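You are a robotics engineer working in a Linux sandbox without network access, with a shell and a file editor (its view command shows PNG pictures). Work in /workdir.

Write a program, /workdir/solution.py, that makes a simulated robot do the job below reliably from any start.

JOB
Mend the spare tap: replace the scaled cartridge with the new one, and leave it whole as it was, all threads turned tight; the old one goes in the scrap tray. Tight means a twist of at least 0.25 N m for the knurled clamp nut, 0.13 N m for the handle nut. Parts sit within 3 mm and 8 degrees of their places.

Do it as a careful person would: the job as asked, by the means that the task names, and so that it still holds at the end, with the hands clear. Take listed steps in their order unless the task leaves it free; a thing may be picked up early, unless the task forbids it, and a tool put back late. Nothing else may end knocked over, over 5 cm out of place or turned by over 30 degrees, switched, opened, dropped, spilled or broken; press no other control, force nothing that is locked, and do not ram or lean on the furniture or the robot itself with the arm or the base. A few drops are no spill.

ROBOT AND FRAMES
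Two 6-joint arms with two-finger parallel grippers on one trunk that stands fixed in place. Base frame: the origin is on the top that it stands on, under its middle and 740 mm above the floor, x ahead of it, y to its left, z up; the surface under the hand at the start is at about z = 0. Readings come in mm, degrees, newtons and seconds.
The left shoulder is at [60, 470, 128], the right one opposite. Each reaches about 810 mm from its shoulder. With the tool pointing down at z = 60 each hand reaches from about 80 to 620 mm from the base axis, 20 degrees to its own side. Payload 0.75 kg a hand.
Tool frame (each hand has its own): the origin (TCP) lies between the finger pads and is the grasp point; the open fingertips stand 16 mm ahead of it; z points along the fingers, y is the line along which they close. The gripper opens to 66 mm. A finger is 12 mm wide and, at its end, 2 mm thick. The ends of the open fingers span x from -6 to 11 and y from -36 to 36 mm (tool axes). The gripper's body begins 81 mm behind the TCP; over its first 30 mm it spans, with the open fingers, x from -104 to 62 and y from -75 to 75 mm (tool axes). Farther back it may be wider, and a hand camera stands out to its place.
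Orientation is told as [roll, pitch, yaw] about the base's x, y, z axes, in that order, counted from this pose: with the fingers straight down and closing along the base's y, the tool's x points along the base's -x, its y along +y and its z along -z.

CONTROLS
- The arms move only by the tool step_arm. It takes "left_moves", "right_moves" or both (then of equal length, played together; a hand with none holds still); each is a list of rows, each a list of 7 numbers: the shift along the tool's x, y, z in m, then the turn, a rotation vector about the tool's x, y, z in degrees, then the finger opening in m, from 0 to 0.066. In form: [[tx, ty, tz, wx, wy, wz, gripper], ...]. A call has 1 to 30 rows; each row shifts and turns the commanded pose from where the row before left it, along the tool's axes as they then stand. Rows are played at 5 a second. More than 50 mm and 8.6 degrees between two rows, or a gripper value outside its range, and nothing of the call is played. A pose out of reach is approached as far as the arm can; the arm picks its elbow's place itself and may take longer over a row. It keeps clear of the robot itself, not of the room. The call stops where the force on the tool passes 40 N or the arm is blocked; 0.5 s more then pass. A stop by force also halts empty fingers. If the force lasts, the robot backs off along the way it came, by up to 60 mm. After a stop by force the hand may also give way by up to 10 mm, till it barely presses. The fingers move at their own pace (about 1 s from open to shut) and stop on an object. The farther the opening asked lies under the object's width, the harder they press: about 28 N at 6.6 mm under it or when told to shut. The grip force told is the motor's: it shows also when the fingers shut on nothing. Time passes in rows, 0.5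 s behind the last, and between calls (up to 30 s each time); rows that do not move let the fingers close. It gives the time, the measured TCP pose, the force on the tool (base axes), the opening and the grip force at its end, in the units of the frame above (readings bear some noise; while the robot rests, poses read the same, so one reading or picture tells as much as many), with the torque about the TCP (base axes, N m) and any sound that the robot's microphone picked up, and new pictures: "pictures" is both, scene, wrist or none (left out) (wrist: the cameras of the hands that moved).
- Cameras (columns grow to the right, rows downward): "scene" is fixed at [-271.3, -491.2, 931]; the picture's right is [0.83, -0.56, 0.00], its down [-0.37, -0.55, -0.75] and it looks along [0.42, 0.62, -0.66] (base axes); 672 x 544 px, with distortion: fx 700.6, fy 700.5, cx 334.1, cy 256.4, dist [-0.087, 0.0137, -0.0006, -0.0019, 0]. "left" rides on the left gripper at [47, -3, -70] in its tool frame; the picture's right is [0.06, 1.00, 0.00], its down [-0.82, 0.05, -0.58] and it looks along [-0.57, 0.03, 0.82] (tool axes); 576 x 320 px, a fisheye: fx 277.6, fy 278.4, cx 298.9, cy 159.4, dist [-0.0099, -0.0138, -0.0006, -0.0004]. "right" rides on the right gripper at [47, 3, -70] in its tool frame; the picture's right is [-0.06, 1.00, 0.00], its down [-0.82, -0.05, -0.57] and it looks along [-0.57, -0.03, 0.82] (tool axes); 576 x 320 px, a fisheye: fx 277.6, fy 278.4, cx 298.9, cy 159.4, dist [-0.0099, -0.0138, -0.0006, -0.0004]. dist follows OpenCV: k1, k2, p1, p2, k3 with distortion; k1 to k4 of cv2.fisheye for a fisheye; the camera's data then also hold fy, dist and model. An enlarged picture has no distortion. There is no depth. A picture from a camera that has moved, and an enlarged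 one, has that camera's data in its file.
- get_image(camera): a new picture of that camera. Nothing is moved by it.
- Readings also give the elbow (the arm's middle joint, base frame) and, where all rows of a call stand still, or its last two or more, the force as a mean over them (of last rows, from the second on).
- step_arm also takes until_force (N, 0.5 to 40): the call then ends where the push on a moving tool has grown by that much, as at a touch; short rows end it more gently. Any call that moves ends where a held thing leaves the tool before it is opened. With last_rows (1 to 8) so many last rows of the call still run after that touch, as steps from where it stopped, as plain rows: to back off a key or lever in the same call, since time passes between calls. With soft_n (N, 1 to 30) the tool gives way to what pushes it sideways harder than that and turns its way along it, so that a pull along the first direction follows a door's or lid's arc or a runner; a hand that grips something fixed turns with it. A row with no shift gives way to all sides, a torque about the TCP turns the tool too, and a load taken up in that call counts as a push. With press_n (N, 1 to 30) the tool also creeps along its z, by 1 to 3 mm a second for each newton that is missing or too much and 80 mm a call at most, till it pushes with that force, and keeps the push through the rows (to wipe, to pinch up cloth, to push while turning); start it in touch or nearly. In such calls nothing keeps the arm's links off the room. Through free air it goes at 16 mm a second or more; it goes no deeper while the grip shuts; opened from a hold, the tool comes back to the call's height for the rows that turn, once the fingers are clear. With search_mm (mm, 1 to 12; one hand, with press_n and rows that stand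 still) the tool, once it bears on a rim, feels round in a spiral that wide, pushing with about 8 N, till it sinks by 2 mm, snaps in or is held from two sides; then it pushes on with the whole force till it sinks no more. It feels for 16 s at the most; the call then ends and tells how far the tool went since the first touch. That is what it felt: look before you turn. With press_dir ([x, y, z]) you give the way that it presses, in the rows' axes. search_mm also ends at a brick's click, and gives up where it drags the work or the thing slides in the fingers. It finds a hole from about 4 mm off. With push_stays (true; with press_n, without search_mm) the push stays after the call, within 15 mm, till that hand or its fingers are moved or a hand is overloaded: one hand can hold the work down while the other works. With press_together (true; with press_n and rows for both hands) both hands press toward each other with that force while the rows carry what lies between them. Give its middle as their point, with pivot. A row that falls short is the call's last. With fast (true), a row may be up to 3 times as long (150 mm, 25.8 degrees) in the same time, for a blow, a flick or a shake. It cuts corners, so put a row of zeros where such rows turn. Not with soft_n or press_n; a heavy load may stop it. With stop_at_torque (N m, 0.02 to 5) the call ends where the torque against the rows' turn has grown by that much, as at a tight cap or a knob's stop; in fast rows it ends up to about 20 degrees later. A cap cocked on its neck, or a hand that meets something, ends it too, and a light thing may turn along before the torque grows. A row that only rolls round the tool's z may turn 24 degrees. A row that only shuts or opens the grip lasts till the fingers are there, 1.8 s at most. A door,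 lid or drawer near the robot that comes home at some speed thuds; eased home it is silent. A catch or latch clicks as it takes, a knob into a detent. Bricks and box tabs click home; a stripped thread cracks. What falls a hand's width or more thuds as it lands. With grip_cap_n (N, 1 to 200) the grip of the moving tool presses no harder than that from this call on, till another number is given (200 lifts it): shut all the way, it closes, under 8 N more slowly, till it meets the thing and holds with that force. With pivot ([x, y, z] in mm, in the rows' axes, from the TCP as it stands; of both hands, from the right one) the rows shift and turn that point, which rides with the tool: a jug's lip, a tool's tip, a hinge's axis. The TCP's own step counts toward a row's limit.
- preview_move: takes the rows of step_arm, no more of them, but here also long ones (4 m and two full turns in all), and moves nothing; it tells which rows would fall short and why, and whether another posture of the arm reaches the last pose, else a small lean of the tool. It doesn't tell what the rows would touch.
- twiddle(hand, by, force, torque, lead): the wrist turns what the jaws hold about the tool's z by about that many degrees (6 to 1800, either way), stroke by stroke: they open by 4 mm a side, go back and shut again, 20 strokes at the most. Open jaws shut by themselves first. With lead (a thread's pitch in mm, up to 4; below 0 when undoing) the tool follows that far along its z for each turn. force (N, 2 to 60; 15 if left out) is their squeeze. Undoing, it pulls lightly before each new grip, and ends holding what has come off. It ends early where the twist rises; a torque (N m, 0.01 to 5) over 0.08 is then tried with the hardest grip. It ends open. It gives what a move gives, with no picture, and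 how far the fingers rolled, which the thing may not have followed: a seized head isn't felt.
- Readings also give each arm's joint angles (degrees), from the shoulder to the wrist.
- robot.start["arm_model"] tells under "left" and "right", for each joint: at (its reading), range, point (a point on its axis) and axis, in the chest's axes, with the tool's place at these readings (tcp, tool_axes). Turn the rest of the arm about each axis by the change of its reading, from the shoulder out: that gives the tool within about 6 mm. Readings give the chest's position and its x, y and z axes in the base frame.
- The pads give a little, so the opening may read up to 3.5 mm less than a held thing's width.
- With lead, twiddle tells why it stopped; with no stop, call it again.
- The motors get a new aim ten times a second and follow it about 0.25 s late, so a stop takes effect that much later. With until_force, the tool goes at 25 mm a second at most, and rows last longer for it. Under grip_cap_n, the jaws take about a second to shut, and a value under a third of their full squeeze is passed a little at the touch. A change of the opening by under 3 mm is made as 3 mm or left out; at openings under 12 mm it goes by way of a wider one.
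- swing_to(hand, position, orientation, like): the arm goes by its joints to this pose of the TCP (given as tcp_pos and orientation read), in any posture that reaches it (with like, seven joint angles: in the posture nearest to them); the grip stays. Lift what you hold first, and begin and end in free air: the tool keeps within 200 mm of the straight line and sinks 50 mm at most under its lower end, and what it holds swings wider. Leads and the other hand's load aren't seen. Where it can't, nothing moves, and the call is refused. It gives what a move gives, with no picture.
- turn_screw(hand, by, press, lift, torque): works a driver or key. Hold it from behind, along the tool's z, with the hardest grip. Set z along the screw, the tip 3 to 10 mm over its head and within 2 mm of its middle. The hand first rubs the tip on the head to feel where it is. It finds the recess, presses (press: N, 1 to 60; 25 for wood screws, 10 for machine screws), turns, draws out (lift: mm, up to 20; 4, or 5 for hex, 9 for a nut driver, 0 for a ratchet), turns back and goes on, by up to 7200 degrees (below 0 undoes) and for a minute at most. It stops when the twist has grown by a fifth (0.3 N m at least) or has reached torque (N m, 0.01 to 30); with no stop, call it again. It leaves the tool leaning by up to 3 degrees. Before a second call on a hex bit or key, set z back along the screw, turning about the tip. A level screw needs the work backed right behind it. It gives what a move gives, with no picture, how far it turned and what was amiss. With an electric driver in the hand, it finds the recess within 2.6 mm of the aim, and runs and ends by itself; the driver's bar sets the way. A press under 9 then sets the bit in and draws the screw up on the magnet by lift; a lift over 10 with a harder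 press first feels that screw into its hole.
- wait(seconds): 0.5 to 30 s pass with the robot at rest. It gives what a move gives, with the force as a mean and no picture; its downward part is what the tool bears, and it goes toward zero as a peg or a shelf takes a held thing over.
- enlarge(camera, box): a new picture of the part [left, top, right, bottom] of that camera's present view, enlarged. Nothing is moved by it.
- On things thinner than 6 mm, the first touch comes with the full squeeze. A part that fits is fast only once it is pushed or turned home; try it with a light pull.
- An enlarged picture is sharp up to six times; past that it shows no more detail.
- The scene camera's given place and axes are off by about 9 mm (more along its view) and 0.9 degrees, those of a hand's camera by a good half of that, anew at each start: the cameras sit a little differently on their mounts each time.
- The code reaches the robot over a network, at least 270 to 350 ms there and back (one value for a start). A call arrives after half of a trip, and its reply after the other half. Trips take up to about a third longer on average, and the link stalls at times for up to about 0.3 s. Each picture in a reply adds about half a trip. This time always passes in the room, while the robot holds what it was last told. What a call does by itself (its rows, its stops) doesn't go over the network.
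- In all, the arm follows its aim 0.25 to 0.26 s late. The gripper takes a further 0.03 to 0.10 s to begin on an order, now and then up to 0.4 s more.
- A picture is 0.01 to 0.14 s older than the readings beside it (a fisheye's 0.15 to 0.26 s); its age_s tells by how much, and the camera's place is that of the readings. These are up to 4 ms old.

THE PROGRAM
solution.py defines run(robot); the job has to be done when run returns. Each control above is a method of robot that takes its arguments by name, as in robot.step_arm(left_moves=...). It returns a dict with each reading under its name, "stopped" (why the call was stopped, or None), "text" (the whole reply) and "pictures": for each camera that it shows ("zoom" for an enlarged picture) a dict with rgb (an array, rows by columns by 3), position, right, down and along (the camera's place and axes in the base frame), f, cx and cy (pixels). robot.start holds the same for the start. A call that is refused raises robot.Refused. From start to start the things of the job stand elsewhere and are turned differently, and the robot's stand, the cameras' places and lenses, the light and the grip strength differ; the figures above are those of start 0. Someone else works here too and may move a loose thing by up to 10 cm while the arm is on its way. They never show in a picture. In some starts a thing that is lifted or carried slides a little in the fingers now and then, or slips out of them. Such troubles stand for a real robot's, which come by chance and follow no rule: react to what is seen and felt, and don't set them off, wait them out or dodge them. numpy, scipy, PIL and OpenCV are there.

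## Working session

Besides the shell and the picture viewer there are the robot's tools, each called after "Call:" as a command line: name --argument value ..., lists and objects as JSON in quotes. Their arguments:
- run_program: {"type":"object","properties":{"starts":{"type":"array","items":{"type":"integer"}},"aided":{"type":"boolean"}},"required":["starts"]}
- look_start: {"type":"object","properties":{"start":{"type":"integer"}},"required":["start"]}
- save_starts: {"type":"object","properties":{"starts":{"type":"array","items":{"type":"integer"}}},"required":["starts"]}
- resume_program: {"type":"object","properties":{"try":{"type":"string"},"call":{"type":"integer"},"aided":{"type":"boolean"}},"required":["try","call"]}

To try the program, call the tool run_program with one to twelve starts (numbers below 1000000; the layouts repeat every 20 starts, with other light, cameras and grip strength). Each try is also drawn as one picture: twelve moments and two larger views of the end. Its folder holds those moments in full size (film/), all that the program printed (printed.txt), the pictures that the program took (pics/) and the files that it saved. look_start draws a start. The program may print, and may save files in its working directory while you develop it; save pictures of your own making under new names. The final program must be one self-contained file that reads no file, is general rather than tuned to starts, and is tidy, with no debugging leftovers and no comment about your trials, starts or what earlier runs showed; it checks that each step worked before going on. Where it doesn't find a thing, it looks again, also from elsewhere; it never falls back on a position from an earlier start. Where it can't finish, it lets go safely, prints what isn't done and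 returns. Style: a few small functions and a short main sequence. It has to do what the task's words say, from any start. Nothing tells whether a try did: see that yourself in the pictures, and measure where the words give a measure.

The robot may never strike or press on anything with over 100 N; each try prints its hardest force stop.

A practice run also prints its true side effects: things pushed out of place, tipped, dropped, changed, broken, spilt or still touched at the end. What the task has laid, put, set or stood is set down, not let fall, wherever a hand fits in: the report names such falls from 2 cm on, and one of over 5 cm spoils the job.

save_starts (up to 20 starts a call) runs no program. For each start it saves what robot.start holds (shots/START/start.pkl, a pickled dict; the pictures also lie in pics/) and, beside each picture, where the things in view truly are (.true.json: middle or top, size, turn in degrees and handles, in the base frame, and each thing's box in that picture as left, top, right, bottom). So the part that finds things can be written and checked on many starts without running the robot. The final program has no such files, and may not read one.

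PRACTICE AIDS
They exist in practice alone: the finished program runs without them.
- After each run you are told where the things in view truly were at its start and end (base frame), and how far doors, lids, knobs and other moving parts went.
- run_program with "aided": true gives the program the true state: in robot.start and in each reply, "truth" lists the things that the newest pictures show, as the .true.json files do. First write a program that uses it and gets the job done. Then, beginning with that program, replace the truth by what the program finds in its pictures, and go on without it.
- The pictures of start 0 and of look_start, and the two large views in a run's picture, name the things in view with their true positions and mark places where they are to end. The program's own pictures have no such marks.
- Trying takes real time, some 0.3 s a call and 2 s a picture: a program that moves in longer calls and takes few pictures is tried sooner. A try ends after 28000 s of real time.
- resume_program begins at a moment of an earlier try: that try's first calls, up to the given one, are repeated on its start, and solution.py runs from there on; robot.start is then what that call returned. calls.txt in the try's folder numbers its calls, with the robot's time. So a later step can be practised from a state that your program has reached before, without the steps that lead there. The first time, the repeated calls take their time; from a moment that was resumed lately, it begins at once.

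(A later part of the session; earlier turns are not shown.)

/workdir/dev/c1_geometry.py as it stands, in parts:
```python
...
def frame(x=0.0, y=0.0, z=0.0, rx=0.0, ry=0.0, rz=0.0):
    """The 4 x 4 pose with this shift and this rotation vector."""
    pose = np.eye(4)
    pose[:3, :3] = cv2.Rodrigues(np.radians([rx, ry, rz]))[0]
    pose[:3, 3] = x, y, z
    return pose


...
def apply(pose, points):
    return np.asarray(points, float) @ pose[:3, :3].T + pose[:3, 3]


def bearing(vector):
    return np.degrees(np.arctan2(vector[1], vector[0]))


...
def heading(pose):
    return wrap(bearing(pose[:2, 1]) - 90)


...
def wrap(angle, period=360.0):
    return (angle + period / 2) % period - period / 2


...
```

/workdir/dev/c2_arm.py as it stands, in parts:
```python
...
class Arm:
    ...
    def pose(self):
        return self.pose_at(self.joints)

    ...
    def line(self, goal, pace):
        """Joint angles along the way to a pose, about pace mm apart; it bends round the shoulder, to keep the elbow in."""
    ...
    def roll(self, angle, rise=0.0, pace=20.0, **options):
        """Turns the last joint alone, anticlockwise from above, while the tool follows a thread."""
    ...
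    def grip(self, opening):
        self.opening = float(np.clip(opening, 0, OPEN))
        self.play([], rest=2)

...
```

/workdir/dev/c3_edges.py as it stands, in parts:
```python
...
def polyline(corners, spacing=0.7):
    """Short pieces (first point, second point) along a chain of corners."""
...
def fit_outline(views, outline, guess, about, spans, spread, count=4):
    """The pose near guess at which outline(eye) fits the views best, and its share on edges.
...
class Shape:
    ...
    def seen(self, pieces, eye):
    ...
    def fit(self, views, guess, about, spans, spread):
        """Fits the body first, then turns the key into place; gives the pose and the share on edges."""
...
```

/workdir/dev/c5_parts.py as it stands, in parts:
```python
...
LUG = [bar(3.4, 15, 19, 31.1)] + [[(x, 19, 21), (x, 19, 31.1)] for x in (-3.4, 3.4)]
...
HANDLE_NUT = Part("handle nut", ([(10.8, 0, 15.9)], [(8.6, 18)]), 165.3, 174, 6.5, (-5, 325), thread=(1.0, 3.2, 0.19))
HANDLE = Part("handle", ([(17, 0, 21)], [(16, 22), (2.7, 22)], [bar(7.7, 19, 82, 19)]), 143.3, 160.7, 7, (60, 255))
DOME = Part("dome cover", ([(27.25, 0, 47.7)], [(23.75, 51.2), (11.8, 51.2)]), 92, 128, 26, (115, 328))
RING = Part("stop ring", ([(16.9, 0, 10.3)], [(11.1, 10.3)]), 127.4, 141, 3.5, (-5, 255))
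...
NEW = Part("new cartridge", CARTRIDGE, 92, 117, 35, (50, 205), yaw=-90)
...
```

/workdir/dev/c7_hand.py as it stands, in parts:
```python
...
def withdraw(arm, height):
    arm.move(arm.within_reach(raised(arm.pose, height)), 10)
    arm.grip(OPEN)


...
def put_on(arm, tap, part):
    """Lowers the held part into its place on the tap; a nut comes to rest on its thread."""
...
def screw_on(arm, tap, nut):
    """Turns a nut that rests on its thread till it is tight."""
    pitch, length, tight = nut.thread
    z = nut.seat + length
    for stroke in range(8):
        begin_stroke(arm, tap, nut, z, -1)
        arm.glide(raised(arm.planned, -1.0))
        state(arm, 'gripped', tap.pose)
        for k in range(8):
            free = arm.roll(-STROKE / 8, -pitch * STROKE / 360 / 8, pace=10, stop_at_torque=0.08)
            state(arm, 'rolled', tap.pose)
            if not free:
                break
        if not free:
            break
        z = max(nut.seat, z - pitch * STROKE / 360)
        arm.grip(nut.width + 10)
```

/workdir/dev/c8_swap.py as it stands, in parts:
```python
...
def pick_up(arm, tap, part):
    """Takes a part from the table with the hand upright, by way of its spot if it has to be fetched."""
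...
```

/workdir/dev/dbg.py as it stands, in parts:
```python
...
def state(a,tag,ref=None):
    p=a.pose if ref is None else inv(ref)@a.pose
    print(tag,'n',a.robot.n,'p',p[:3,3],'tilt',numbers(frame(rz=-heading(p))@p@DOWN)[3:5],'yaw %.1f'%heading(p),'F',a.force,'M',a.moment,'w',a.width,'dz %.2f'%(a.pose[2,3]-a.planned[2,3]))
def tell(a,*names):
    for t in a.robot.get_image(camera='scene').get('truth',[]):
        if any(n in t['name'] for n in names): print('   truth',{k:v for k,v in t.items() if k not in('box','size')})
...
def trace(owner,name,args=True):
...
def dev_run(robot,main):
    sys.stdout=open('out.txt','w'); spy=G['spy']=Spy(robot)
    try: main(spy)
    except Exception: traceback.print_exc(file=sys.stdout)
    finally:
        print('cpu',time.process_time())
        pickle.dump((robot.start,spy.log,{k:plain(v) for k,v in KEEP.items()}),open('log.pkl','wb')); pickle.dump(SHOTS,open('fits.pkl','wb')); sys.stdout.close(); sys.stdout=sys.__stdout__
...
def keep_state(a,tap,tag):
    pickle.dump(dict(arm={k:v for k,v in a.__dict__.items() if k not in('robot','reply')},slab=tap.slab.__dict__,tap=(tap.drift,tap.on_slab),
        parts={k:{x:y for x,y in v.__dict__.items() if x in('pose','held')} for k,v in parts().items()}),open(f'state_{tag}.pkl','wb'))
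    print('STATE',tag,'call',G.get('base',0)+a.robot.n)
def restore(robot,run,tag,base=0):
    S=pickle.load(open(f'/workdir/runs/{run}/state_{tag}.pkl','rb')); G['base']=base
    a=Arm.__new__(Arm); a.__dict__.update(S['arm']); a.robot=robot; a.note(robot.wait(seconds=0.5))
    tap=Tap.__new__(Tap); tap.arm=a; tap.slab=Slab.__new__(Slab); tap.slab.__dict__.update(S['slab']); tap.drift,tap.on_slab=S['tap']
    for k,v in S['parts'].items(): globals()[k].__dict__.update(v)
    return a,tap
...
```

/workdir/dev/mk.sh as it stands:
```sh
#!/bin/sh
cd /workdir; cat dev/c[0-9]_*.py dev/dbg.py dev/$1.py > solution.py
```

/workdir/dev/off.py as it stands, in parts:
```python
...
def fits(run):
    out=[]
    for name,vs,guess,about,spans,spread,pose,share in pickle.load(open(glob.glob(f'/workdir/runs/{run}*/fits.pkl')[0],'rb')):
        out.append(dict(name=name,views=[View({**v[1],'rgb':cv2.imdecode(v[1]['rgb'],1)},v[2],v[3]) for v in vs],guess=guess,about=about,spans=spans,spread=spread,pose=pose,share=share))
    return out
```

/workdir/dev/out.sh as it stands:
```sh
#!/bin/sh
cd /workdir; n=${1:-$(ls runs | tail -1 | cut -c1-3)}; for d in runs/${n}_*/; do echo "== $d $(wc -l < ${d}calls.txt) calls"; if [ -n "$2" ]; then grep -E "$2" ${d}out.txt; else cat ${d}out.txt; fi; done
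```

```bash
cd /workdir; sh dev/out.sh | grep -v patch | cut -c1-150
```

```text
== runs/025_start0/ 511 calls
   fit 0 new cartridge off [  -2.87   18.93    0.12    0.     -0.   -100.47] share 0.18
   fit 1 new cartridge off [-1.94 -5.74 -0.02  0.    0.   23.47] share 0.30
   fit 2 new cartridge off [ -1.24  -3.16   0.62  -0.06   0.04 178.39] share 0.83
   fit 3 new cartridge off [  3.17   1.37  -0.25   0.05   0.2  -93.87] share 0.61
 locate new cartridge -> [81.   73.73  0.37 -0.25  0.03 84.52] n 10 t 606
  settle [ 86.57  78.8   52.62 149.9   58.01 -47.26] [ 0.  0. 13.  0.  0.  0.] -> (0.18, 7) n 19 t 620
 close_on new cartridge [81.   73.73  0.37 -0.25  0.03 84.52] [ 86.57  78.8   52.62 149.9   58.01 -47.26] -> None n 20 t 622
    fit 4 new cartridge off [-0.07  0.54  1.76 -4.22 -2.36 -5.61] share 0.62
  inspect new cartridge -> None n 25 t 633
  settle [330.53 421.67  60.89 116.12 103.36 -34.19] [ 22.31   0.83  49.83 146.04 -66.62 -42.39] -> (0.35, 3) n 29 t 640
sink 6.1 n 30 p [332.57 421.96  60.99] tilt [  0.15 -31.96] yaw -97.0 F [-0.5  0.4  2.4] M [-0.03  0.15 -0.15] w 19.7 dz 1.83
sink 4.5 n 31 p [332.52 422.16  59.37] tilt [ -0.02 -32.06] yaw -97.2 F [-1.6  0.   1.9] M [ 0.01  0.12 -0.15] w 19.7 dz 2.22
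sink 3.5 n 32 p [333.1  422.76  58.39] tilt [  0.22 -31.97] yaw -97.3 F [1.5 0.6 2.6] M [-0.02  0.13 -0.13] w 19.7 dz 3.24
sink 0.4 n 33 p [333.22 422.95  55.31] tilt [  0.3  -31.97] yaw -97.1 F [0.6 1.4 2.9] M [-0.03  0.11 -0.12] w 19.7 dz 2.15
sink -0.9 n 34 p [333.28 422.84  54.02] tilt [  0.38 -31.98] yaw -97.0 F [ 0.4 -0.1  2.7] M [-0.02  0.13 -0.12] w 19.7 dz 2.06
sink -1.1 n 35 p [332.98 422.74  53.82] tilt [  0.3  -31.98] yaw -96.9 F [2.  0.5 2.6] M [-0.01  0.11 -0.12] w 19.7 dz 3.06
sink -2.1 n 36 p [333.47 422.33  52.82] tilt [  0.31 -31.98] yaw -96.8 F [0.6 0.3 2.5] M [ 0.    0.14 -0.13] w 19.7 dz 3.26
  sink new cartridge 0.84 9 1.50 -> -2.09 n 36 t 649
 set_down new cartridge [329.87 413.94   0.84   0.12  -0.45 132.39] -> None n 40 t 656
   fit 5 new cartridge off [ 1.91 -3.26  0.55 -0.27 -0.47 86.58] share 0.53
 locate new cartridge -> [ 334.28  418.47   -0.86    1.      0.82 -141.1 ] n 44 t 668
  settle [ 333.82  417.72   50.14 -161.51   77.21   -0.15] [ 0.  0. 13.  0.  0.  0.] -> (0.38, 2) n 48 t 678
 close_on new cartridge [ 334.28  418.47   -0.86    1.      0.82 -141.1 ] [ 333.82  417.72   50.14 -161.51   77.21   -0.15] -> None n 49 t 680
pick_up new cartridge -> None n 50 t 682
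STATE picked call 357
   fit 6 new cartridge off [ 0.42  0.53  1.65 -0.34 -0.06  0.1 ] share 0.57
 inspect new cartridge -> None n 55 t 696
 sight -> [280.28 208.07  -0.13  -0.06   0.02   0.04] n 56 t 696
 settle [ 279.91  207.8   177.52 -126.94 -127.25    0.39] [  0.38   0.76  52.65 126.97 127.19  -0.3 ] 0.60 -> (0.35, 4) n 61 t 704
   fit 7 new cartridge off [ 0.01  0.02 -0.01 -0.    0.11 -0.72] share 0.51
 inspect new cartridge -> None n 62 t 704
 sight -> [279.84 208.3   -1.1    0.03   0.08   0.06] n 63 t 704
 settle [ 279.62  207.8   171.54 -127.7  -126.45    0.49] [  0.47   0.77  52.64 127.82 126.44  -0.42] 0.35 -> (0.41, 7) n 71 t 717
    enter [ 0.13 -0.4   2.87  0.08  0.02  0.01] [-1.3  1.9 -0.1] 0
    enter [ 0.31 -1.56  2.66 -0.22  0.03  0.  ] [ 0.2 -1.4  3. ] 0
    enter [ 0.71  0.28  1.59  0.27 -0.08  0.  ] [-0.5 -0.1  1.4] 0
    enter [ 0.03 -0.2   1.45  0.18  0.12  0.1 ] [-1.5 -0.5  0.3] 0
    enter [-0.18 -0.1   0.36  0.17  0.12  0.1 ] [ 1.8 -1.9  1.4] 0
    enter [ 0.11 -0.41  0.07  0.17  0.02  0.09] [ 1.7 -1.3  2. ] 0
    enter [ 0.09 -0.6  -0.93  0.07  0.02  0.08] [ 0.5 -0.9  1.2] 0
    enter [-0.58  0.3  -2.47  0.38  0.32  0.09] [-1.1  1.7 -0.8] 0
    enter [-0.58  0.49 -2.67  0.48  0.31  0.09] [-1.5  0.8 -0.1] 0
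 enter new cartridge [280.01 208.25 115.9    0.03   0.08   0.06] -> True n 79 t 728
sink 20.9 n 80 p [280.32 206.56 164.47] tilt [-0.64  0.25] yaw -90.5 F [ 1.5 -2.8  4. ] M [ 0.13  0.1  -0.03] w 19.7 dz 1.06
sink 17.8 n 81 p [279.79 207.16 161.3 ] tilt [-0.55  0.15] yaw -90.5 F [ 2.  -2.6  3.1] M [ 0.16  0.11 -0.02] w 19.7 dz -0.12
sink 16.7 n 82 p [280.18 207.06 160.21] tilt [-0.45  0.04] yaw -90.5 F [ 1.  -0.3  3.3] M [0.16 0.12 0.05] w 19.7 dz 0.80
sink 13.9 n 83 p [279.76 207.68 157.4 ] tilt [-0.56  0.05] yaw -90.5 F [ 2.  -2.4  2.4] M [0.1  0.04 0.02] w 19.7 dz -0.02
sink 13.4 n 84 p [280.05 207.38 156.91] tilt [-0.46 -0.06] yaw -90.5 F [ 0.2 -0.8  1.9] M [ 0.17  0.05 -0.03] w 19.7 dz 1.50
sink 11.2 n 85 p [279.63 207.78 154.72] tilt [-0.46 -0.06] yaw -90.6 F [ 1.6 -1.7  3.2] M [ 0.15  0.06 -0.04] w 19.7 dz 1.31
sink 9.4 n 86 p [279.61 207.88 152.94] tilt [-0.36 -0.06] yaw -90.6 F [ 1.8 -1.5  2. ] M [0.1  0.07 0.03] w 19.7 dz 1.53
sink 7.1 n 87 p [279.7  207.88 150.64] tilt [-0.37 -0.06] yaw -90.6 F [ 0.5 -1.6  3.3] M [ 0.19  0.12 -0.02] w 19.7 dz 1.23
sink 5.9 n 88 p [280.28 207.5  149.43] tilt [-0.37 -0.16] yaw -90.6 F [ 0.7 -0.6  3.4] M [ 0.13  0.06 -0.04] w 19.7 dz 2.03
sink 3.7 n 89 p [280.46 207.39 147.25] tilt [-0.27 -0.17] yaw -90.6 F [ 1.4 -1.1  2.9] M [ 0.11  0.05 -0.04] w 19.7 dz 1.85
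sink 1.5 n 90 p [280.34 207.7  145.05] tilt [-0.28 -0.17] yaw -90.6 F [ 1.6 -1.   2.5] M [ 0.17  0.09 -0.02] w 19.7 dz 1.65
sink 1.0 n 91 p [280.34 207.71 144.54] tilt [-0.38 -0.16] yaw -90.7 F [ 1.1 -0.7  2.9] M [0.12 0.09 0.  ] w 19.7 dz 2.33
sink -0.0 n 92 p [280.33 207.41 143.54] tilt [-0.38 -0.17] yaw -90.7 F [ 1.7 -1.1  3.6] M [ 0.15  0.09 -0.03] w 19.7 dz 2.53
sink -0.2 n 93 p [280.33 207.39 143.35] tilt [-0.28 -0.17] yaw -90.7 F [ 0.8 -0.5  8.6] M [ 0.23  0.07 -0.03] w 19.7 dz 3.55
sink -0.2 n 94 p [280.33 207.29 143.35] tilt [-0.28 -0.18] yaw -90.6 F [-0.1  0.  12.4] M [0.22 0.13 0.  ] w 19.7 dz 4.75
 sink new cartridge 90.90 12 -> -0.19 n 94 t 747
   rel [ 0.88 -0.66 91.81 -0.16 -0.14  0.  ]
put_on new cartridge -> None n 96 t 750
STATE in call 405
   fit 8 clamp nut off [-0.91  0.27  0.38  0.04  0.08 -0.  ] share 0.95
 locate clamp nut -> [331.61 532.41  -0.78  -0.15   0.16 -89.91] n 102 t 764
  settle [ 331.69  532.4    24.22    0.14 -179.81   -0.01] [ 0.  0. 13.  0.  0.  0.] -> (0.40, 3) n 107 t 772
 close_on clamp nut [331.61 532.41  -0.78  -0.15   0.16 -89.91] [ 331.69  532.4    24.22    0.14 -179.81   -0.01] -> None n 108 t 773
pick_up clamp nut -> None n 109 t 775
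   fit 9 clamp nut off [ 0.1   0.37  0.22 -0.11  0.36 -0.  ] share 0.92
 inspect clamp nut -> None n 113 t 784
 sight -> [279.8  207.93  -0.3    0.02  -0.     0.07] n 114 t 784
 settle [ 280.15  207.88  202.92 -127.11  126.96    0.3 ] [   0.17    0.4    25.22  127.05 -127.05   -0.28] 0.60 -> (0.27, 3) n 118 t 791
   fit 10 clamp nut off [-0.01  0.02 -0.   -0.05  0.01 -0.  ] share 0.91
 inspect clamp nut -> None n 119 t 791
 sight -> [279.14 208.59  -0.79   0.16   0.18   0.15] n 120 t 791
 settle [ 279.99  208.17  151.43 -127.19  126.87    0.62] [   0.17    0.42   25.22  127.02 -127.02   -0.24] 0.35 -> (0.05, 4) n 125 t 802
    enter [ 0.05  0.    2.47 -0.05 -0.07 -0.04] [ 5.2 -5.7 -0.8] 0
    enter [ 0.54  0.59  0.78 -0.14 -0.07 -0.16] [ 1.6 -4.1  1.5] 0
    enter [ 0.53  0.56  0.58 -0.24 -0.07 -0.16] [ 1.6 -2.5  0.8] 0
    enter [ 0.43  0.69  0.38 -0.14 -0.07 -0.16] [ 2.3 -1.6  0.3] 0
    enter [-0.11 -0.43  0.43 -0.52  0.24 -0.26] [ 1.2 -1.4  0.3] 0
    enter [ 0.03 -0.48  0.24 -0.63  0.14 -0.27] [ 3.3 -2.8  1.7] 0
    enter [ 0.58  1.33 -0.14 -0.13  0.03 -0.26] [ 1.  -2.1  0. ] 0
    enter [ 0.13 -0.28 -0.36 -0.64  0.14  0.03] [ 1.4 -2.   0. ] 0
    enter [-0.07  0.06 -0.55 -0.54  0.14  0.13] [0.3 0.7 0.8] 0
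    enter [ 0.03 -0.15 -0.76 -0.55  0.14  0.13] [ 0.1 -0.3  1.3] 0
    enter [ 0.26 -0.8  -1.54 -0.65  0.04  0.12] [ 1.4 -0.4  1.7] 0
    enter [ 0.55 -1.2  -2.54 -0.65  0.04  0.11] [ 0.3 -0.2  2.9] 0
 enter clamp nut [279.54 208.25 123.21   0.16   0.18   0.15] -> True n 136 t 816
sink 8.0 n 137 p [280.13 208.08 143.58] tilt [0.17 0.02] yaw 90.2 F [ 1.4 -1.7  2.5] M [ 0.12  0.18 -0.01] w 46.3 dz 1.89
sink 6.5 n 138 p [280.01 207.97 141.99] tilt [0.08 0.12] yaw 90.2 F [ 0.3 -0.5  2.2] M [0.08 0.15 0.  ] w 46.3 dz 2.30
sink 5.1 n 139 p [280.   207.97 140.59] tilt [0.08 0.13] yaw 90.2 F [ 0.7 -0.7  2.4] M [0.14 0.14 0.  ] w 46.3 dz 2.91
sink 3.0 n 140 p [279.68 208.38 138.5 ] tilt [0.08 0.13] yaw 90.2 F [ 1.  -1.   1.6] M [ 0.11  0.15 -0.02] w 46.3 dz 2.81
sink 2.3 n 141 p [279.77 208.07 137.8 ] tilt [0.09 0.13] yaw 90.2 F [0.9 0.5 2.2] M [0.14 0.12 0.04] w 46.3 dz 3.31
sink 0.5 n 142 p [279.55 207.56 135.99] tilt [0.09 0.13] yaw 90.2 F [ 0.1 -0.9  6.2] M [0.12 0.12 0.02] w 46.1 dz 2.71
sink 0.5 n 143 p [279.55 207.56 135.99] tilt [0.09 0.13] yaw 90.2 F [0.2 0.8 7.1] M [ 0.12  0.13 -0.01] w 46.1 dz 3.91
sink 0.5 n 144 p [279.55 207.56 136.  ] tilt [0.09 0.13] yaw 90.2 F [-1.1 -0.4 13.1] M [0.18 0.19 0.01] w 46.1 dz 5.11
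 sink clamp nut 110.31 12 -> 0.46 n 144 t 826
   rel [ -0.41  -0.95 111.57  -0.67   0.06   0.04]
put_on clamp nut -> None n 146 t 829
STATE nut on call 453
sight -> [279.03 207.62  -0.73  -0.     0.12   0.01] n 148 t 831
 settle [ 279.3   207.63  135.37  147.35 -103.25   -0.15] [ 0.  0. 13.  0.  0.  0.] -> (0.18, 1) n 150 t 834
close_on clamp nut [279.25 207.63 110.37   0.02   0.12  19.96] [ 279.3   207.63  135.37  147.35 -103.25   -0.15] -> None n 151 t 836
gripped n 152 p [  0.54   0.23 136.87] tilt [-0.11  0.48] yaw 110.3 F [-1.2  0.6  5. ] M [-0.01  0.    0.07] w 47.0 dz 0.95
rolled n 153 p [  0.54   0.05 136.65] tilt [-0.31  0.43] yaw 70.6 F [ 0.  -0.3  5.2] M [0.03 0.21 0.05] w 47.0 dz 0.89
rolled n 154 p [  0.34   0.04 136.56] tilt [-0.53  0.07] yaw 30.7 F [-0.6 -0.8  4.5] M [0.05 0.12 0.06] w 47.0 dz 0.97
rolled n 155 p [  0.24   0.05 136.45] tilt [-0.49 -0.26] yaw -9.1 F [-0.7  1.1  4.5] M [-0.36  0.04  0.07] w 47.0 dz 1.03
rolled n 156 p [  0.24   0.25 136.25] tilt [-0.22 -0.54] yaw -49.2 F [ 1.2 -0.6  2.3] M [-0.17  0.18  0.09] w 46.8 dz 1.00
rolled n 157 p [  0.24   0.45 136.15] tilt [ 0.12 -0.46] yaw -89.2 F [-2.5  2.5  0.9] M [-0.14  0.12  0.11] w 46.8 dz 1.06
rolled n 158 p [  0.54   0.55 136.05] tilt [ 0.4  -0.25] yaw -129.0 F [-0.9  0.2  1.7] M [0.05 0.12 0.1 ] w 46.8 dz 1.13
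rolled n 159 p [  0.83   0.53 135.68] tilt [0.44 0.2 ] yaw -169.2 F [ 0.   0.5 -0.3] M [-0.11  0.01  0.08] w 46.8 dz 0.92
rolled n 160 p [  0.93   0.25 135.46] tilt [0.3  0.38] yaw 150.5 F [ 2.2 -2.3  2.7] M [0.01 0.14 0.03] w 46.8 dz 0.87
sight -> [278.93 207.64  -0.69  -0.01   0.12   0.05] n 163 t 862
 settle [ 279.22  207.68  134.08  147.24 -103.4    -0.14] [ 0.  0. 13.  0.  0.  0.] -> (0.08, 2) n 166 t 867
close_on clamp nut [279.16 207.67 109.08   0.01   0.12  19.84] [ 279.22  207.68  134.08  147.24 -103.4    -0.14] -> None n 167 t 869
gripped n 168 p [  0.42   0.17 135.22] tilt [-0.12  0.28] yaw 110.2 F [-0.5  2.7  7.6] M [ 0.25  0.   -0.03] w 47.5 dz 1.03
rolled n 169 p [  0.52   0.41 135.1 ] tilt [-0.2   0.31] yaw 70.5 F [ 2.3 -2.6  8.1] M [0.25 0.16 0.03] w 47.5 dz 1.08
rolled n 170 p [  0.71   0.29 134.82] tilt [-0.43 -0.03] yaw 30.7 F [ 1.  -1.5  7.7] M [0.24 0.25 0.06] w 47.5 dz 0.97
rolled n 171 p [  0.71   0.1  134.61] tilt [-0.36 -0.25] yaw -9.6 F [-1.4  2.1  1.5] M [-0.04 -0.11  0.03] w 47.5 dz 0.92
rolled n 172 p [  0.71   0.01 134.4 ] tilt [-0.2  -0.42] yaw -49.7 F [ 2.4 -1.5  4.3] M [0.06 0.17 0.03] w 47.5 dz 0.88
rolled n 173 p [  0.51  -0.09 134.19] tilt [ 0.03 -0.46] yaw -89.0 F [ 3.1 -0.7  1.9] M [-0.09  0.32  0.  ] w 47.5 dz 0.83
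rolled n 174 p [  0.31  -0.01 133.9 ] tilt [ 0.29 -0.23] yaw -129.5 F [ 0.6 -0.7  0.3] M [-0.03  0.23  0.09] w 47.5 dz 0.71
rolled n 175 p [  0.31   0.1  133.78] tilt [ 0.31 -0.09] yaw -169.5 F [-0.7 -0.2  1.9] M [0.04 0.08 0.08] w 47.5 dz 0.76
rolled n 176 p [  0.41   0.19 133.7 ] tilt [0.2  0.18] yaw 150.5 F [-2.4  1.7  0.9] M [-0.4   0.07  0.04] w 47.5 dz 0.84
sight -> [278.82 207.48  -0.66   0.04   0.09  -0.  ] n 179 t 894
 settle [ 279.03  207.4   132.77  147.28 -103.45   -0.15] [ 0.  0. 13.  0.  0.  0.] -> (0.19, 0) n 180 t 897
close_on clamp nut [278.99 207.41 107.77   0.05   0.08  19.83] [ 279.03  207.4   132.77  147.28 -103.45   -0.15] -> None n 181 t 899
gripped n 182 p [  0.71   0.14 134.27] tilt [-0.08 -0.1 ] yaw 109.9 F [ 0.6 -0.2  5.8] M [ 0.33 -0.13  0.01] w 46.1 dz 1.02
rolled n 183 p [  0.71   0.23 134.17] tilt [-0.   -0.22] yaw 70.4 F [-2.2  3.1  2. ] M [-0.04 -0.4   0.02] w 46.1 dz 1.09
rolled n 184 p [  0.71   0.23 133.97] tilt [ 0.14 -0.19] yaw 30.5 F [0.2 1.7 6.3] M [-0.04 -0.18  0.02] w 46.1 dz 1.06
rolled n 185 p [  0.61   0.34 133.87] tilt [ 0.16 -0.05] yaw -9.4 F [-0.6  3.2  0.3] M [-0.39 -0.2   0.04] w 46.1 dz 1.12
rolled n 186 p [  0.61   0.34 133.67] tilt [0.12 0.03] yaw -49.1 F [1.3 1.5 3.3] M [-0.14  0.28  0.05] w 46.1 dz 1.09
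rolled n 187 p [  0.61   0.23 133.47] tilt [0.1  0.18] yaw -89.2 F [-2.7  4.1 -0.4] M [-0.14 -0.29  0.07] w 46.1 dz 1.06
rolled n 188 p [  0.61   0.12 133.37] tilt [-0.09  0.2 ] yaw -129.4 F [-1.1  2.3 -0.6] M [-0.23 -0.3   0.09] w 46.1 dz 1.13
rolled n 189 p [  0.8    0.24 133.07] tilt [-0.13  0.08] yaw -169.5 F [1.6 0.1 3. ] M [-0.18  0.02  0.08] w 46.1 dz 0.99
rolled n 190 p [  0.7    0.24 132.96] tilt [-0.14 -0.11] yaw 150.4 F [-2.1  3.6  0.9] M [ 0.03 -0.14  0.04] w 46.1 dz 1.05
sight -> [279.08 207.76  -0.42   0.03   0.1   -0.04] n 193 t 924
 settle [ 279.32  207.69  131.68  147.24 -103.48   -0.16] [ 0.  0. 13.  0.  0.  0.] -> (0.21, 2) n 196 t 930
close_on clamp nut [279.27 207.71 106.68   0.05   0.1   19.8 ] [ 279.32  207.69  131.68  147.24 -103.48   -0.16] -> None n 197 t 931
gripped n 198 p [  0.3    0.04 132.23] tilt [-0.09 -0.09] yaw 110.2 F [ 0.7 -0.8  8.3] M [ 0.28  0.11 -0.01] w 47.3 dz 1.02
rolled n 199 p [  0.4    0.15 132.02] tilt [-0.01 -0.13] yaw 70.7 F [0.3 0.3 7.5] M [0.28 0.29 0.01] w 47.3 dz 0.99
rolled n 200 p [  0.6   -0.04 131.93] tilt [-0.07 -0.1 ] yaw 30.9 F [-0.5 -0.3  4.1] M [0.02 0.05 0.01] w 47.3 dz 1.06
rolled n 201 p [  0.6   -0.14 131.74] tilt [-0.05 -0.16] yaw -8.8 F [ 0.8 -1.1  5. ] M [0.19 0.03 0.11] w 47.3 dz 1.03
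  # 202 step_arm ['stopped in row 3 (left hand): the torque grew by the amount asked; the commanded pose is now the measured one']
rolled n 202 p [  0.4   -0.27 131.65] tilt [ 0.13 -0.21] yaw -19.6 F [-0.4  0.   1.4] M [-0.13  0.02 -0.14] w 47.0 dz 0.00
STATE snug call 509
more n 203 p [  0.4   -0.27 131.65] tilt [ 0.12 -0.21] yaw -19.4 F [ 0.4 -1.3  1.4] M [ 0.37 -0.16  0.3 ] w 46.6 dz 0.00
more n 204 p [  0.4   -0.25 131.64] tilt [-0.02 -0.19] yaw -20.7 F [-0.6 -0.3 -0.9] M [ 0.22 -0.18  0.57] w 46.6 dz -0.01
cpu 11.508793778
```

```bash
cd /workdir
cat > tmp/t9.py <<'E'
exec(open('/workdir/dev/off.py').read())
lug=np.concatenate([polyline(c) for c in LUG])
for run,ks in (('024',(3,4,5,6,7)),('025',(2,3,4,5,6))):
    F=fits(run)
    for k in ks:
        f=F[k]; p,s=NEW.fit(f['views'],f['guess'],f['about'],f['spans'],f['spread']); v=f['views'][0]
        out=[]
        for t in (0,90,180,270):
            q=p@frame(rz=t); eye=apply(inv(q),v.pose[:3,3])
            out.append('%4.0f n%2d %.2f'%(wrap(bearing(eye)-90),len(NEW.seen(lug,eye)),fit_outline([v],lambda e:NEW.seen(lug,e),q,q,[0]*6,[0.1,0.1,0.1,.05,.05,1.5])[1] if len(NEW.seen(lug,eye)) else -1))
        print(run,k,'yaw %.0f'%heading(p),' | '.join(out))
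E
python3 tmp/t9.py
cat > dev/e5.py <<'E'
def main(robot):
    a,tap=restore(robot,'025_start0','snug',509)
    for n in ('close_on','inspect','loosen','sink','set_down','take_off','find_tray','locate','pick_up','put_on','enter'): trace(globals(),n)
    trace(Tap,'sight'); trace(Arm,'settle')
    for k in range(12):
        a.roll(-1); state(a,'more',tap.pose)
        if abs(a.moment[2])>0.45: break
    a.grip(60); state(a,'open',tap.pose); withdraw(a,60); keep_state(a,tap,'clamped')
    for part in (RING,DOME,HANDLE,HANDLE_NUT):
        pick_up(a,tap,part); put_on(a,tap,part); keep_state(a,tap,part.name.replace(' ','_'))
        if part is not HANDLE_NUT: withdraw(a,part.height-part.tips+35); tell(a,part.name.split()[-1])
    screw_on(a,tap,HANDLE_NUT); keep_state(a,tap,'snug')
    for k in range(14):
        a.roll(-1); state(a,'more',tap.pose)
    a.grip(40); withdraw(a,60)
def run(robot): dev_run(robot,main)
E
sed -i 's/free = arm.roll(-STROKE \/ 8, -pitch \* STROKE \/ 360 \/ 8, pace=10, stop_at_torque=0.08)/free = arm.roll(-STROKE \/ 2, -pitch * STROKE \/ 360 \/ 2, pace=10, stop_at_torque=0.08)/; s/for k in range(8):/for k in range(2):/' dev/c7_hand.py; sh dev/mk.sh e5
```

```text
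024 3 yaw -95   57 n52 0.33 |  -33 n52 0.24 | -123 n52 0.02 |  147 n30 0.48
024 4 yaw 84 -130 n41 0.27 |  140 n23 0.27 |   50 n52 0.00 |  -40 n52 0.02
024 5 yaw -34  129 n37 0.39 |   39 n52 0.23 |  -51 n52 0.33 | -141 n17 0.22
024 6 yaw -50   21 n52 0.59 |  -69 n52 0.08 | -159 n32 0.23 |  111 n52 0.00
024 7 yaw 0    9 n52 0.63 |  -81 n52 0.16 | -171 n 0 -1.00 |   99 n52 0.18
025 2 yaw 178  143 n32 1.00 |   53 n52 0.06 |  -37 n52 0.42 | -127 n51 0.07
025 3 yaw 85 -130 n41 0.28 |  140 n23 0.27 |   50 n52 0.05 |  -40 n52 0.03
025 4 yaw 139 -135 n22 0.31 |  135 n22 0.23 |   45 n52 0.25 |  -45 n52 0.31
025 5 yaw -141  -78 n52 0.81 | -168 n15 0.02 |  102 n52 0.09 |   12 n52 0.06
025 6 yaw 0    7 n52 0.22 |  -83 n52 0.21 | -173 n 0 -1.00 |   97 n52 0.25
```

Call:
resume_program --try "025_start0" --call 509

```text
start 0: the program ran to its end; ended at 1240 s after 200 calls; force stops 0; side effects: tp lever is still touched; picture: runs/026_start0/film.png
truly, at the start (base frame, mm): new cartridge middle [69.0, 69.0, 41.0], turned -1.0 degrees; tap handle middle [270.0, 237.0, 154.0], turned -180.0 degrees; dome cover middle [270.0, 202.0, 117.0], turned 180.0 degrees; handle nut middle [270.0, 203.0, 174.0], turned -180.0 degrees; scrap top [287.0, -13.0, 4.0], turned 125.0 degrees; water filter base middle [270.0, -518.0, 34.0], turned -90.0 degrees; housing seal middle [405.0, -427.0, 19.0], turned -90.0 degrees; housing seal middle [405.0, -517.0, 19.0], turned -90.0 degrees; sediment cartridge middle [305.0, -282.0, 50.0], turned -90.0 degrees; seal rest middle [405.0, -517.0, 8.0], turned -90.0 degrees; carbon cartridge middle [205.0, -282.0, 50.0], turned -90.0 degrees; mineral cartridge middle [405.0, -282.0, 50.0], turned -90.0 degrees; housing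 seal middle [405.0, -607.0, 19.0], turned -90.0 degrees; spare tap body middle [270.0, 243.0, 58.0], turned 180.0 degrees; leaflet middle [576.0, -517.0, 133.0], turned -90.0 degrees; flow knob middle [325.0, -203.0, 13.0], turned -90.0 degrees
truly, at the end (base frame, mm): new cartridge middle [270.0, 205.0, 132.0], turned 177.0 degrees; stop ring middle [270.0, 203.0, 132.0], turned 180.0 degrees; tap handle middle [271.0, 237.0, 167.0], turned 180.0 degrees; knurled clamp nut middle [270.0, 202.0, 116.0], turned -15.0 degrees; dome cover middle [270.0, 202.0, 117.0], turned 180.0 degrees; handle nut middle [269.0, 528.0, 9.0], turned -90.0 degrees; scaled cartridge middle [286.0, -10.0, 45.0], turned 177.0 degrees; scrap top [288.0, -14.0, 4.0], turned 125.0 degrees; spare tap body middle [270.0, 243.0, 58.0], turned 180.0 degrees; scrap tray middle [288.0, -14.0, 11.0], turned 125.0 degrees; leaflet middle [524.0, 92.0, 133.0], turned -97.0 degrees; water filter base middle [270.0, -518.0, 34.0], turned -90.0 degrees; housing seal middle [405.0, -427.0, 19.0], turned -90.0 degrees; housing seal middle [405.0, -517.0, 19.0], turned -90.0 degrees; sediment cartridge middle [305.0, -282.0, 50.0], turned -90.0 degrees; seal rest middle [405.0, -517.0, 8.0], turned -90.0 degrees
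```

```bash
cd /workdir; sh dev/out.sh | grep -v patch | sed -E 's/(settle|close_on [a-z ]+) \[.*\] ([0-9.]+ )?->/\1 ->/' | cut -c1-140
```

```text
== runs/026_start0/ 709 calls
more n 2 p [ -0.2   -0.04 131.71] tilt [-0.09 -0.02] yaw -18.9 F [0.6 0.4 0.4] M [-0.25  0.14  0.  ] w 46.8 dz 0.06
more n 3 p [ -0.2   -0.05 131.72] tilt [ 0.01 -0.02] yaw -18.9 F [ 1.1 -1.   0.3] M [-0.28  0.21  0.17] w 46.8 dz 0.07
more n 4 p [ -0.2    0.06 131.71] tilt [-0.09 -0.02] yaw -19.0 F [ 0.  -2.3  0.9] M [ 0.37 -0.12  0.27] w 46.8 dz 0.06
more n 5 p [ -0.2    0.06 131.71] tilt [-0.06 -0.  ] yaw -19.7 F [-0.5 -2.4  1.4] M [ 0.42 -0.2   0.39] w 46.8 dz 0.06
more n 6 p [ -0.2    0.06 131.71] tilt [-0.03  0.01] yaw -20.3 F [-0.5 -0.3  4.2] M [ 0.44 -0.07  0.41] w 46.8 dz 0.06
more n 7 p [ -0.2    0.06 131.72] tilt [-0.1  -0.08] yaw -21.0 F [-0.9 -0.9  0.5] M [ 0.3  -0.16  0.45] w 46.8 dz 0.07
more n 8 p [ -0.2    0.06 131.72] tilt [-0.07 -0.06] yaw -21.8 F [-0.8 -1.   0.4] M [ 0.24 -0.2   0.5 ] w 46.8 dz 0.07
open n 9 p [  0.1    0.34 131.74] tilt [ 0.15 -0.11] yaw -24.6 F [-0.1  0.7 -0.7] M [-0.09  0.    0.01] w 59.8 dz 0.09
STATE clamped call 520
   fit 0 stop ring off [-0.58  0.51  0.34 -0.    0.01  0.  ] share 0.77
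 locate stop ring -> [276.49 463.34  -0.94   0.18  -0.06 -90.07] n 15 t 965
  settle -> (0.46, 8) n 25 t 980
 close_on stop ring -> None n 26 t 982
pick_up stop ring -> None n 27 t 983
   fit 1 stop ring off [ 0.48  0.55  1.4   0.01  0.47 -0.  ] share 0.57
 inspect stop ring -> None n 31 t 992
 sight -> [279.61 207.96  -0.37   0.01   0.     0.02] n 32 t 992
 settle -> (0.52, 3) n 36 t 1000
   fit 2 stop ring off [-0.06  0.02  0.14  0.06 -0.14 -0.  ] share 0.62
 inspect stop ring -> None n 37 t 1000
 sight -> [279.34 208.27  -0.73   0.03   0.12   0.11] n 38 t 1000
 settle -> (0.24, 5) n 44 t 1010
    enter [-0.1   0.22  3.04 -0.03  0.06 -0.41] [ 1.3 -2.2 -3.1] 0
    enter [ 0.71 -0.27  3.29 -0.24 -0.24 -0.22] [ 0.9 -1.   2.5] 0
    enter [-0.4   0.18  3.24 -0.13  0.06 -0.31] [-0.9  0.1  1.2] 0
    enter [ 0.07 -0.37  2.87 -0.24 -0.14 -0.32] [ 0.7 -1.4  4. ] 0
    enter [ 0.37 -0.37  2.67 -0.24 -0.14 -0.32] [0.4 0.8 2.8] 0
    enter [ 0.03  0.28  1.76 -0.14 -0.04 -0.32] [ 1.7 -2.2  3.3] 0
    enter [-0.09  0.49  0.16 -0.14 -0.04 -0.34] [ 1.9 -0.6  2.8] 0
    enter [-0.02  0.78 -0.06 -0.24  0.06 -0.14] [ 2.8 -2.6  1.8] 0
    enter [ 0.3   0.44 -1.54 -0.34 -0.03 -0.25] [ 0.7 -0.7 -0.2] 0
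    enter [-0.04  0.78 -1.85 -0.23  0.07 -0.25] [ 2.5 -2.6  1.8] 0
    enter [-0.01  0.54 -2.14 -0.34 -0.03 -0.26] [ 1.1 -2.1  3. ] 0
    enter [-0.01  0.54 -2.34 -0.34 -0.03 -0.26] [ 1.2 -1.8  2.1] 0
    enter [ 0.11  0.3  -4.12 -0.44 -0.13 -0.28] [ 1.1 -3.   3.3] 0
 enter stop ring [279.64 208.2  140.27   0.03   0.12   0.11] -> True n 56 t 1026
sink 8.7 n 57 p [280.63 208.98 156.41] tilt [-0.04  0.18] yaw 89.8 F [ 0.5 -1.   4.1] M [0.14 0.15 0.  ] w 31.9 dz 3.66
sink 7.2 n 58 p [280.52 208.77 154.91] tilt [-0.03  0.18] yaw 89.8 F [ 0.2 -0.9  2.8] M [ 0.13  0.12 -0.04] w 31.9 dz 4.16
sink 4.8 n 59 p [280.1  209.07 152.51] tilt [-0.03  0.19] yaw 89.8 F [ 1.4 -1.3  3. ] M [ 0.14  0.13 -0.01] w 31.9 dz 3.77
sink 2.9 n 60 p [280.28 208.98 150.61] tilt [-0.03  0.19] yaw 89.8 F [ 0.  -1.4  4.4] M [ 0.12  0.15 -0.02] w 31.9 dz 3.87
sink 0.3 n 61 p [280.16 208.47 148.01] tilt [-0.03  0.19] yaw 89.8 F [ 0.2 -1.   3.4] M [0.13 0.15 0.05] w 31.9 dz 2.47
sink -0.2 n 62 p [280.36 208.68 147.51] tilt [-0.02  0.19] yaw 89.8 F [-0.7 -0.8  7.9] M [0.23 0.15 0.01] w 31.9 dz 3.17
sink -0.5 n 63 p [280.35 208.58 147.21] tilt [-0.02  0.19] yaw 89.8 F [-0.8  0.9  9.5] M [ 0.26  0.22 -0.04] w 31.9 dz 4.07
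sink -0.5 n 64 p [280.35 208.58 147.21] tilt [-0.02  0.19] yaw 89.7 F [-1.1  1.1 13.9] M [ 0.22  0.25 -0.02] w 31.9 dz 5.27
 sink stop ring 126.67 12 -> -0.50 n 64 t 1036
   rel [  0.18  -0.15 126.9   -0.55  -0.21  -0.45]
put_on stop ring -> None n 66 t 1039
STATE stop_ring call 575
   fit 3 dome cover off [-0.61 -0.26 -2.89  0.    0.12  0.  ] share 0.83
 locate dome cover -> [392.36 535.87  -1.71  -0.18   0.09 -90.04] n 73 t 1051
  settle -> (0.37, 11) n 86 t 1070
 close_on dome cover -> None n 87 t 1072
pick_up dome cover -> None n 88 t 1074
   fit 4 dome cover off [-0.13  0.49  0.17 -0.48 -0.56 -0.  ] share 0.89
 inspect dome cover -> None n 91 t 1082
 sight -> [279.61 208.42  -0.59  -0.01   0.04   0.16] n 92 t 1082
 settle -> (0.57, 1) n 94 t 1086
   fit 5 dome cover off [-0.01  0.05  0.   -0.14 -0.01  0.  ] share 0.86
 inspect dome cover -> None n 95 t 1086
 sight -> [279.61 208.31  -0.51   0.11   0.14   0.11] n 96 t 1086
 settle -> (0.49, 9) n 106 t 1103
    enter [ 0.18 -0.47  2.9  -0.15  0.03  0.2 ] [ 0.7 -0.7 -1.1] 0
    enter [-0.08  1.06  3.09  0.15  0.12  0.31] [-0.4 -0.3 -0.8] 0
    enter [-1.23 -0.46  3.25 -0.15  0.33  0.31] [ 0.   0.4 -1.7] 0
    enter [ 1.5  -1.13  3.44 -0.36 -0.27  0.4 ] [-1.   0.7 -2.4] 0
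    enter [-0.38 -0.21  3.78 -0.06  0.13  0.41] [ 0.3  1.3 -0.8] 0
    enter [0.1  0.11 0.68 0.25 0.13 0.2 ] [ 1.  -0.8  2.8] 0
    enter [-0.31  0.62 -1.01  0.25  0.13  0.19] [ 0.5 -1.6  1.6] 0
    enter [-0.21  0.42 -1.31  0.25  0.13  0.19] [-0.5 -1.1  2.4] 0
    enter [ 0.05 -0.47 -2.1   0.14  0.03  0.18] [ 0.6 -1.1  3.6] 0
    enter [ 0.26 -0.66 -3.62  0.14  0.13  0.27] [ 1.5 -1.6  2.4] 0
 enter dome cover [279.94 208.06 127.49   0.11   0.14   0.11] -> True n 115 t 1115
sink 29.9 n 116 p [280.19 207.81 163.54] tilt [-0.25  0.21] yaw 90.3 F [ 0.8 -1.5  2.7] M [0.08 0.11 0.04] w 53.0 dz -1.02
sink 27.7 n 117 p [280.17 207.71 161.35] tilt [-0.34  0.32] yaw 90.2 F [ 0.5 -1.1  2.4] M [ 0.13  0.12 -0.02] w 53.0 dz -1.21
sink 25.9 n 118 p [280.45 207.52 159.55] tilt [-0.34  0.32] yaw 90.2 F [ 1.4 -0.8  3.6] M [ 0.13  0.14 -0.01] w 53.0 dz -1.01
sink 23.7 n 119 p [280.53 207.42 157.35] tilt [-0.34  0.32] yaw 90.2 F [0.8 0.1 3.3] M [ 0.17  0.11 -0.01] w 53.0 dz -1.21
sink 21.4 n 120 p [280.22 207.71 155.06] tilt [-0.33  0.22] yaw 90.2 F [ 0.9 -1.6  2.6] M [0.09 0.1  0.01] w 53.0 dz -1.50
sink 19.5 n 121 p [280.5  207.42 153.15] tilt [-0.33  0.23] yaw 90.3 F [ 1.2 -0.6  1.9] M [ 0.12  0.1  -0.02] w 53.0 dz -1.40
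sink 18.6 n 122 p [280.69 207.02 152.25] tilt [-0.33  0.23] yaw 90.3 F [ 0.5 -0.1  3.2] M [ 0.16  0.12 -0.01] w 53.0 dz -0.30
sink 16.3 n 123 p [280.67 207.12 149.95] tilt [-0.33  0.23] yaw 90.3 F [-0.3 -0.4  3.2] M [ 0.12  0.12 -0.02] w 53.0 dz -0.60
sink 15.6 n 124 p [280.57 206.93 149.24] tilt [-0.23  0.23] yaw 90.3 F [ 0.7 -1.9  4.4] M [ 0.15  0.1  -0.01] w 53.0 dz 0.69
sink 13.6 n 125 p [280.75 206.93 147.25] tilt [-0.32  0.33] yaw 90.2 F [ 0.1 -0.3  4.1] M [0.15 0.08 0.01] w 53.0 dz 0.71
sink 10.7 n 126 p [280.42 206.82 144.35] tilt [-0.32  0.23] yaw 90.0 F [ 0.4 -0.6  3.8] M [ 0.12  0.14 -0.02] w 53.0 dz -0.19
sink 8.6 n 127 p [280.51 206.83 142.24] tilt [-0.22  0.23] yaw 90.1 F [-1.1 -1.1  3.4] M [ 0.12  0.07 -0.01] w 53.0 dz -0.30
sink 7.6 n 128 p [280.59 207.03 141.26] tilt [-0.32  0.24] yaw 90.1 F [-0.1 -0.3  3.2] M [ 0.14  0.1  -0.05] w 53.0 dz 0.71
sink 4.4 n 129 p [280.06 207.23 138.06] tilt [-0.31  0.34] yaw 90.1 F [ 0.  -0.3  2.9] M [0.14 0.12 0.  ] w 53.0 dz -0.48
sink 2.3 n 130 p [280.04 207.12 135.96] tilt [-0.31  0.25] yaw 90.1 F [ 0.3 -0.1  3.3] M [ 0.14  0.13 -0.01] w 53.0 dz -0.58
sink 1.2 n 131 p [280.23 207.12 134.86] tilt [-0.31  0.25] yaw 90.1 F [ 0.6 -0.6  4.3] M [ 0.13  0.09 -0.01] w 53.0 dz -0.48
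sink 1.1 n 132 p [280.33 207.13 134.76] tilt [-0.31  0.25] yaw 90.1 F [-0.4 -0.3  8.5] M [ 0.17  0.07 -0.02] w 53.0 dz 0.62
sink 0.9 n 133 p [280.33 206.93 134.56] tilt [-0.3   0.34] yaw 90.1 F [ 0.2  0.  14.2] M [ 0.25  0.18 -0.03] w 53.0 dz 1.62
sink 0.9 n 134 p [280.32 206.92 134.59] tilt [-0.5   0.55] yaw 90.1 F [ 0.  -0.5 15.1] M [ 0.24  0.21 -0.04] w 53.0 dz 2.85
sink 0.8 n 135 p [280.31 206.81 134.51] tilt [-0.6   0.65] yaw 90.1 F [-0.6  0.7 16.7] M [ 0.2   0.21 -0.05] w 53.0 dz 3.97
sink 0.8 n 136 p [280.21 206.81 134.51] tilt [-0.6   0.65] yaw 90.1 F [-0.8  0.2 15.1] M [ 0.24  0.19 -0.04] w 53.0 dz 5.17
sink 0.7 n 137 p [280.21 206.72 134.41] tilt [-0.59  0.75] yaw 90.0 F [-1.1  1.3 18.5] M [0.21 0.21 0.  ] w 53.0 dz 6.27
  # 138 step_arm ['heard: snap']
sink -0.5 n 138 p [279.79 207.02 133.21] tilt [-0.59  0.85] yaw 90.0 F [-2.5  4.1 20.3] M [0.14 0.25 0.02] w 53.0 dz 6.27
sink -0.5 n 139 p [279.79 207.01 133.13] tilt [-0.69  0.86] yaw 90.0 F [-4.2  4.5 21.3] M [ 0.16  0.24 -0.02] w 53.0 dz 7.39
sink -1.1 n 140 p [279.68 206.91 132.53] tilt [-0.69  0.95] yaw 89.9 F [-4.5  4.8 22. ] M [ 0.21  0.24 -0.04] w 53.0 dz 7.99
sink -2.0 n 141 p [279.67 206.6  131.65] tilt [-0.78  1.06] yaw 89.9 F [-5.2  5.5 21.7] M [ 0.17  0.25 -0.06] w 53.0 dz 8.31
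sink -2.3 n 142 p [279.66 206.51 131.35] tilt [-0.78  1.15] yaw 89.9 F [-5.6  4.9 22.6] M [ 0.19  0.28 -0.05] w 53.0 dz 9.21
 sink dome cover 91.49 22 -> -2.32 n 142 t 1150
   rel [-0.46 -2.04 89.68 -0.7  -0.3  -0.2 ]
put_on dome cover -> None n 144 t 1154
STATE dome_cover call 653
   fit 6 handle off [-1.09  1.66  1.23 -8.19  0.06  0.8 ] share 0.88
 locate handle -> [340.59 464.01   0.18  -6.08   6.38 -89.01] n 151 t 1167
  settle -> (0.24, 12) n 165 t 1188
 close_on handle -> None n 166 t 1190
pick_up handle -> None n 167 t 1191
   fit 7 handle off [-0.19  0.52 -0.21 -0.07 -0.22  0.44] share 0.71
 inspect handle -> None n 171 t 1201
 sight -> [279.53 208.28  -0.24   0.01   0.04   0.05] n 172 t 1201
 settle -> (0.35, 0) n 173 t 1204
   fit 8 handle off [-0.01  0.02  0.02 -0.18 -0.    0.03] share 0.70
 inspect handle -> None n 174 t 1204
 sight -> [279.14 207.66  -0.32  -0.01   0.01  -0.06] n 175 t 1204
 settle -> (0.34, 5) n 181 t 1215
    enter [ 0.34 -0.    2.93 -0.07  0.07  0.12] [ 2.6 -2.5 -2.2] 0
    enter [ 0.96 -0.71  3.37 -0.28 -0.22  0.21] [ 4.4 -4.2  1.6] 0
    enter [-0.12 -0.09  3.05 -0.28 -0.02  0.21] [ 3.7 -5.4 -0.8] 0
    enter [-0.46  0.86  2.53 -0.17  0.08  0.11] [ 4.  -5.5  0.5] 0
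    enter [ 0.44 -0.16  1.48 -0.47 -0.22  0.09] [ 4.1 -5.2  0. ] 0
    enter [-0.3   0.04  1.36 -0.47 -0.12  0.09] [ 2.9 -3.8 -0.3] 0
    enter [-0.13  0.5   1.35 -0.36 -0.02 -0.  ] [ 3.6 -4.1  0.7] 0
    enter [ 0.    0.36  0.86 -0.47 -0.12 -0.01] [ 3.9 -5.6  1.7] 0
    enter [ 0.09  0.43 -0.44 -0.56 -0.12 -0.02] [ 4.4 -5.7  1.3] 0
    enter [ 0.76  0.39 -0.61 -0.67 -0.31 -0.03] [ 3.4 -4.4  2.2] 0
    enter [ 0.42  0.36 -0.72 -0.77 -0.22  0.27] [ 2.3 -2.7  0. ] 0
    enter [ 0.33  0.48 -0.82 -0.69 -0.22  0.47] [ 2.  -1.9  0.1] 0
    enter [-0.45 -0.49 -0.75 -0.88 -0.02  0.47] [-0.1 -0.9 -2.4] 0
    enter [-0.35  0.5  -0.95 -0.68 -0.02  0.37] [-0.3 -0.6 -1.7] 0
    enter [ 0.18 -0.08 -0.94 -0.88 -0.12  0.47] [ 2.2 -4.1  0.6] 0
    enter [ 0.86 -0.66 -1.01 -1.08 -0.31  0.46] [ 3.9 -4.3  1.6] 0
    enter [ 0.99 -0.8  -1.99 -1.18 -0.41  0.45] [ 2.7 -3.3  2.3] 0
    enter [ 0.68 -0.88 -2.89 -1.09 -0.41  0.54] [0.4 1.  4.9] 0
 enter handle [279.18 207.68 160.38  -0.01   0.01  -0.06] -> True n 198 t 1237
sink 13.6 n 199 p [280.39 208.02 179.39] tilt [-0.54  1.12] yaw 91.0 F [ 0.9  1.1 10.8] M [0.15 0.15 0.01] w 32.2 dz 4.87
sink 13.4 n 200 p [280.29 208.02 179.18] tilt [-0.54  1.11] yaw 90.8 F [-0.2  3.2 12.6] M [ 0.21  0.12 -0.05] w 32.2 dz 6.67
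 sink handle 142.98 12 -> 13.40 n 200 t 1239
   rel [  0.74   0.13 156.7   -0.88  -0.31   0.34]
 put_on RAISES Trouble('the handle does not go on') n 200
Traceback (most recent call last):
  File "solution.py", line 1085, in dev_run
    try: main(spy)
         ~~~~^^^^^
  File "solution.py", line 1114, in main
    pick_up(a,tap,part); put_on(a,tap,part); keep_state(a,tap,part.name.replace(' ','_'))
                         ~~~~~~^^^^^^^^^^^^
  File "solution.py", line 1060, in g
    try: r=f(*a,**k)
           ~^^^^^^^^
  File "solution.py", line 888, in put_on
    raise Trouble(f"the {part.name} does not go on")
<run_path>.Trouble: the handle does not go on
cpu 8.176939785
```

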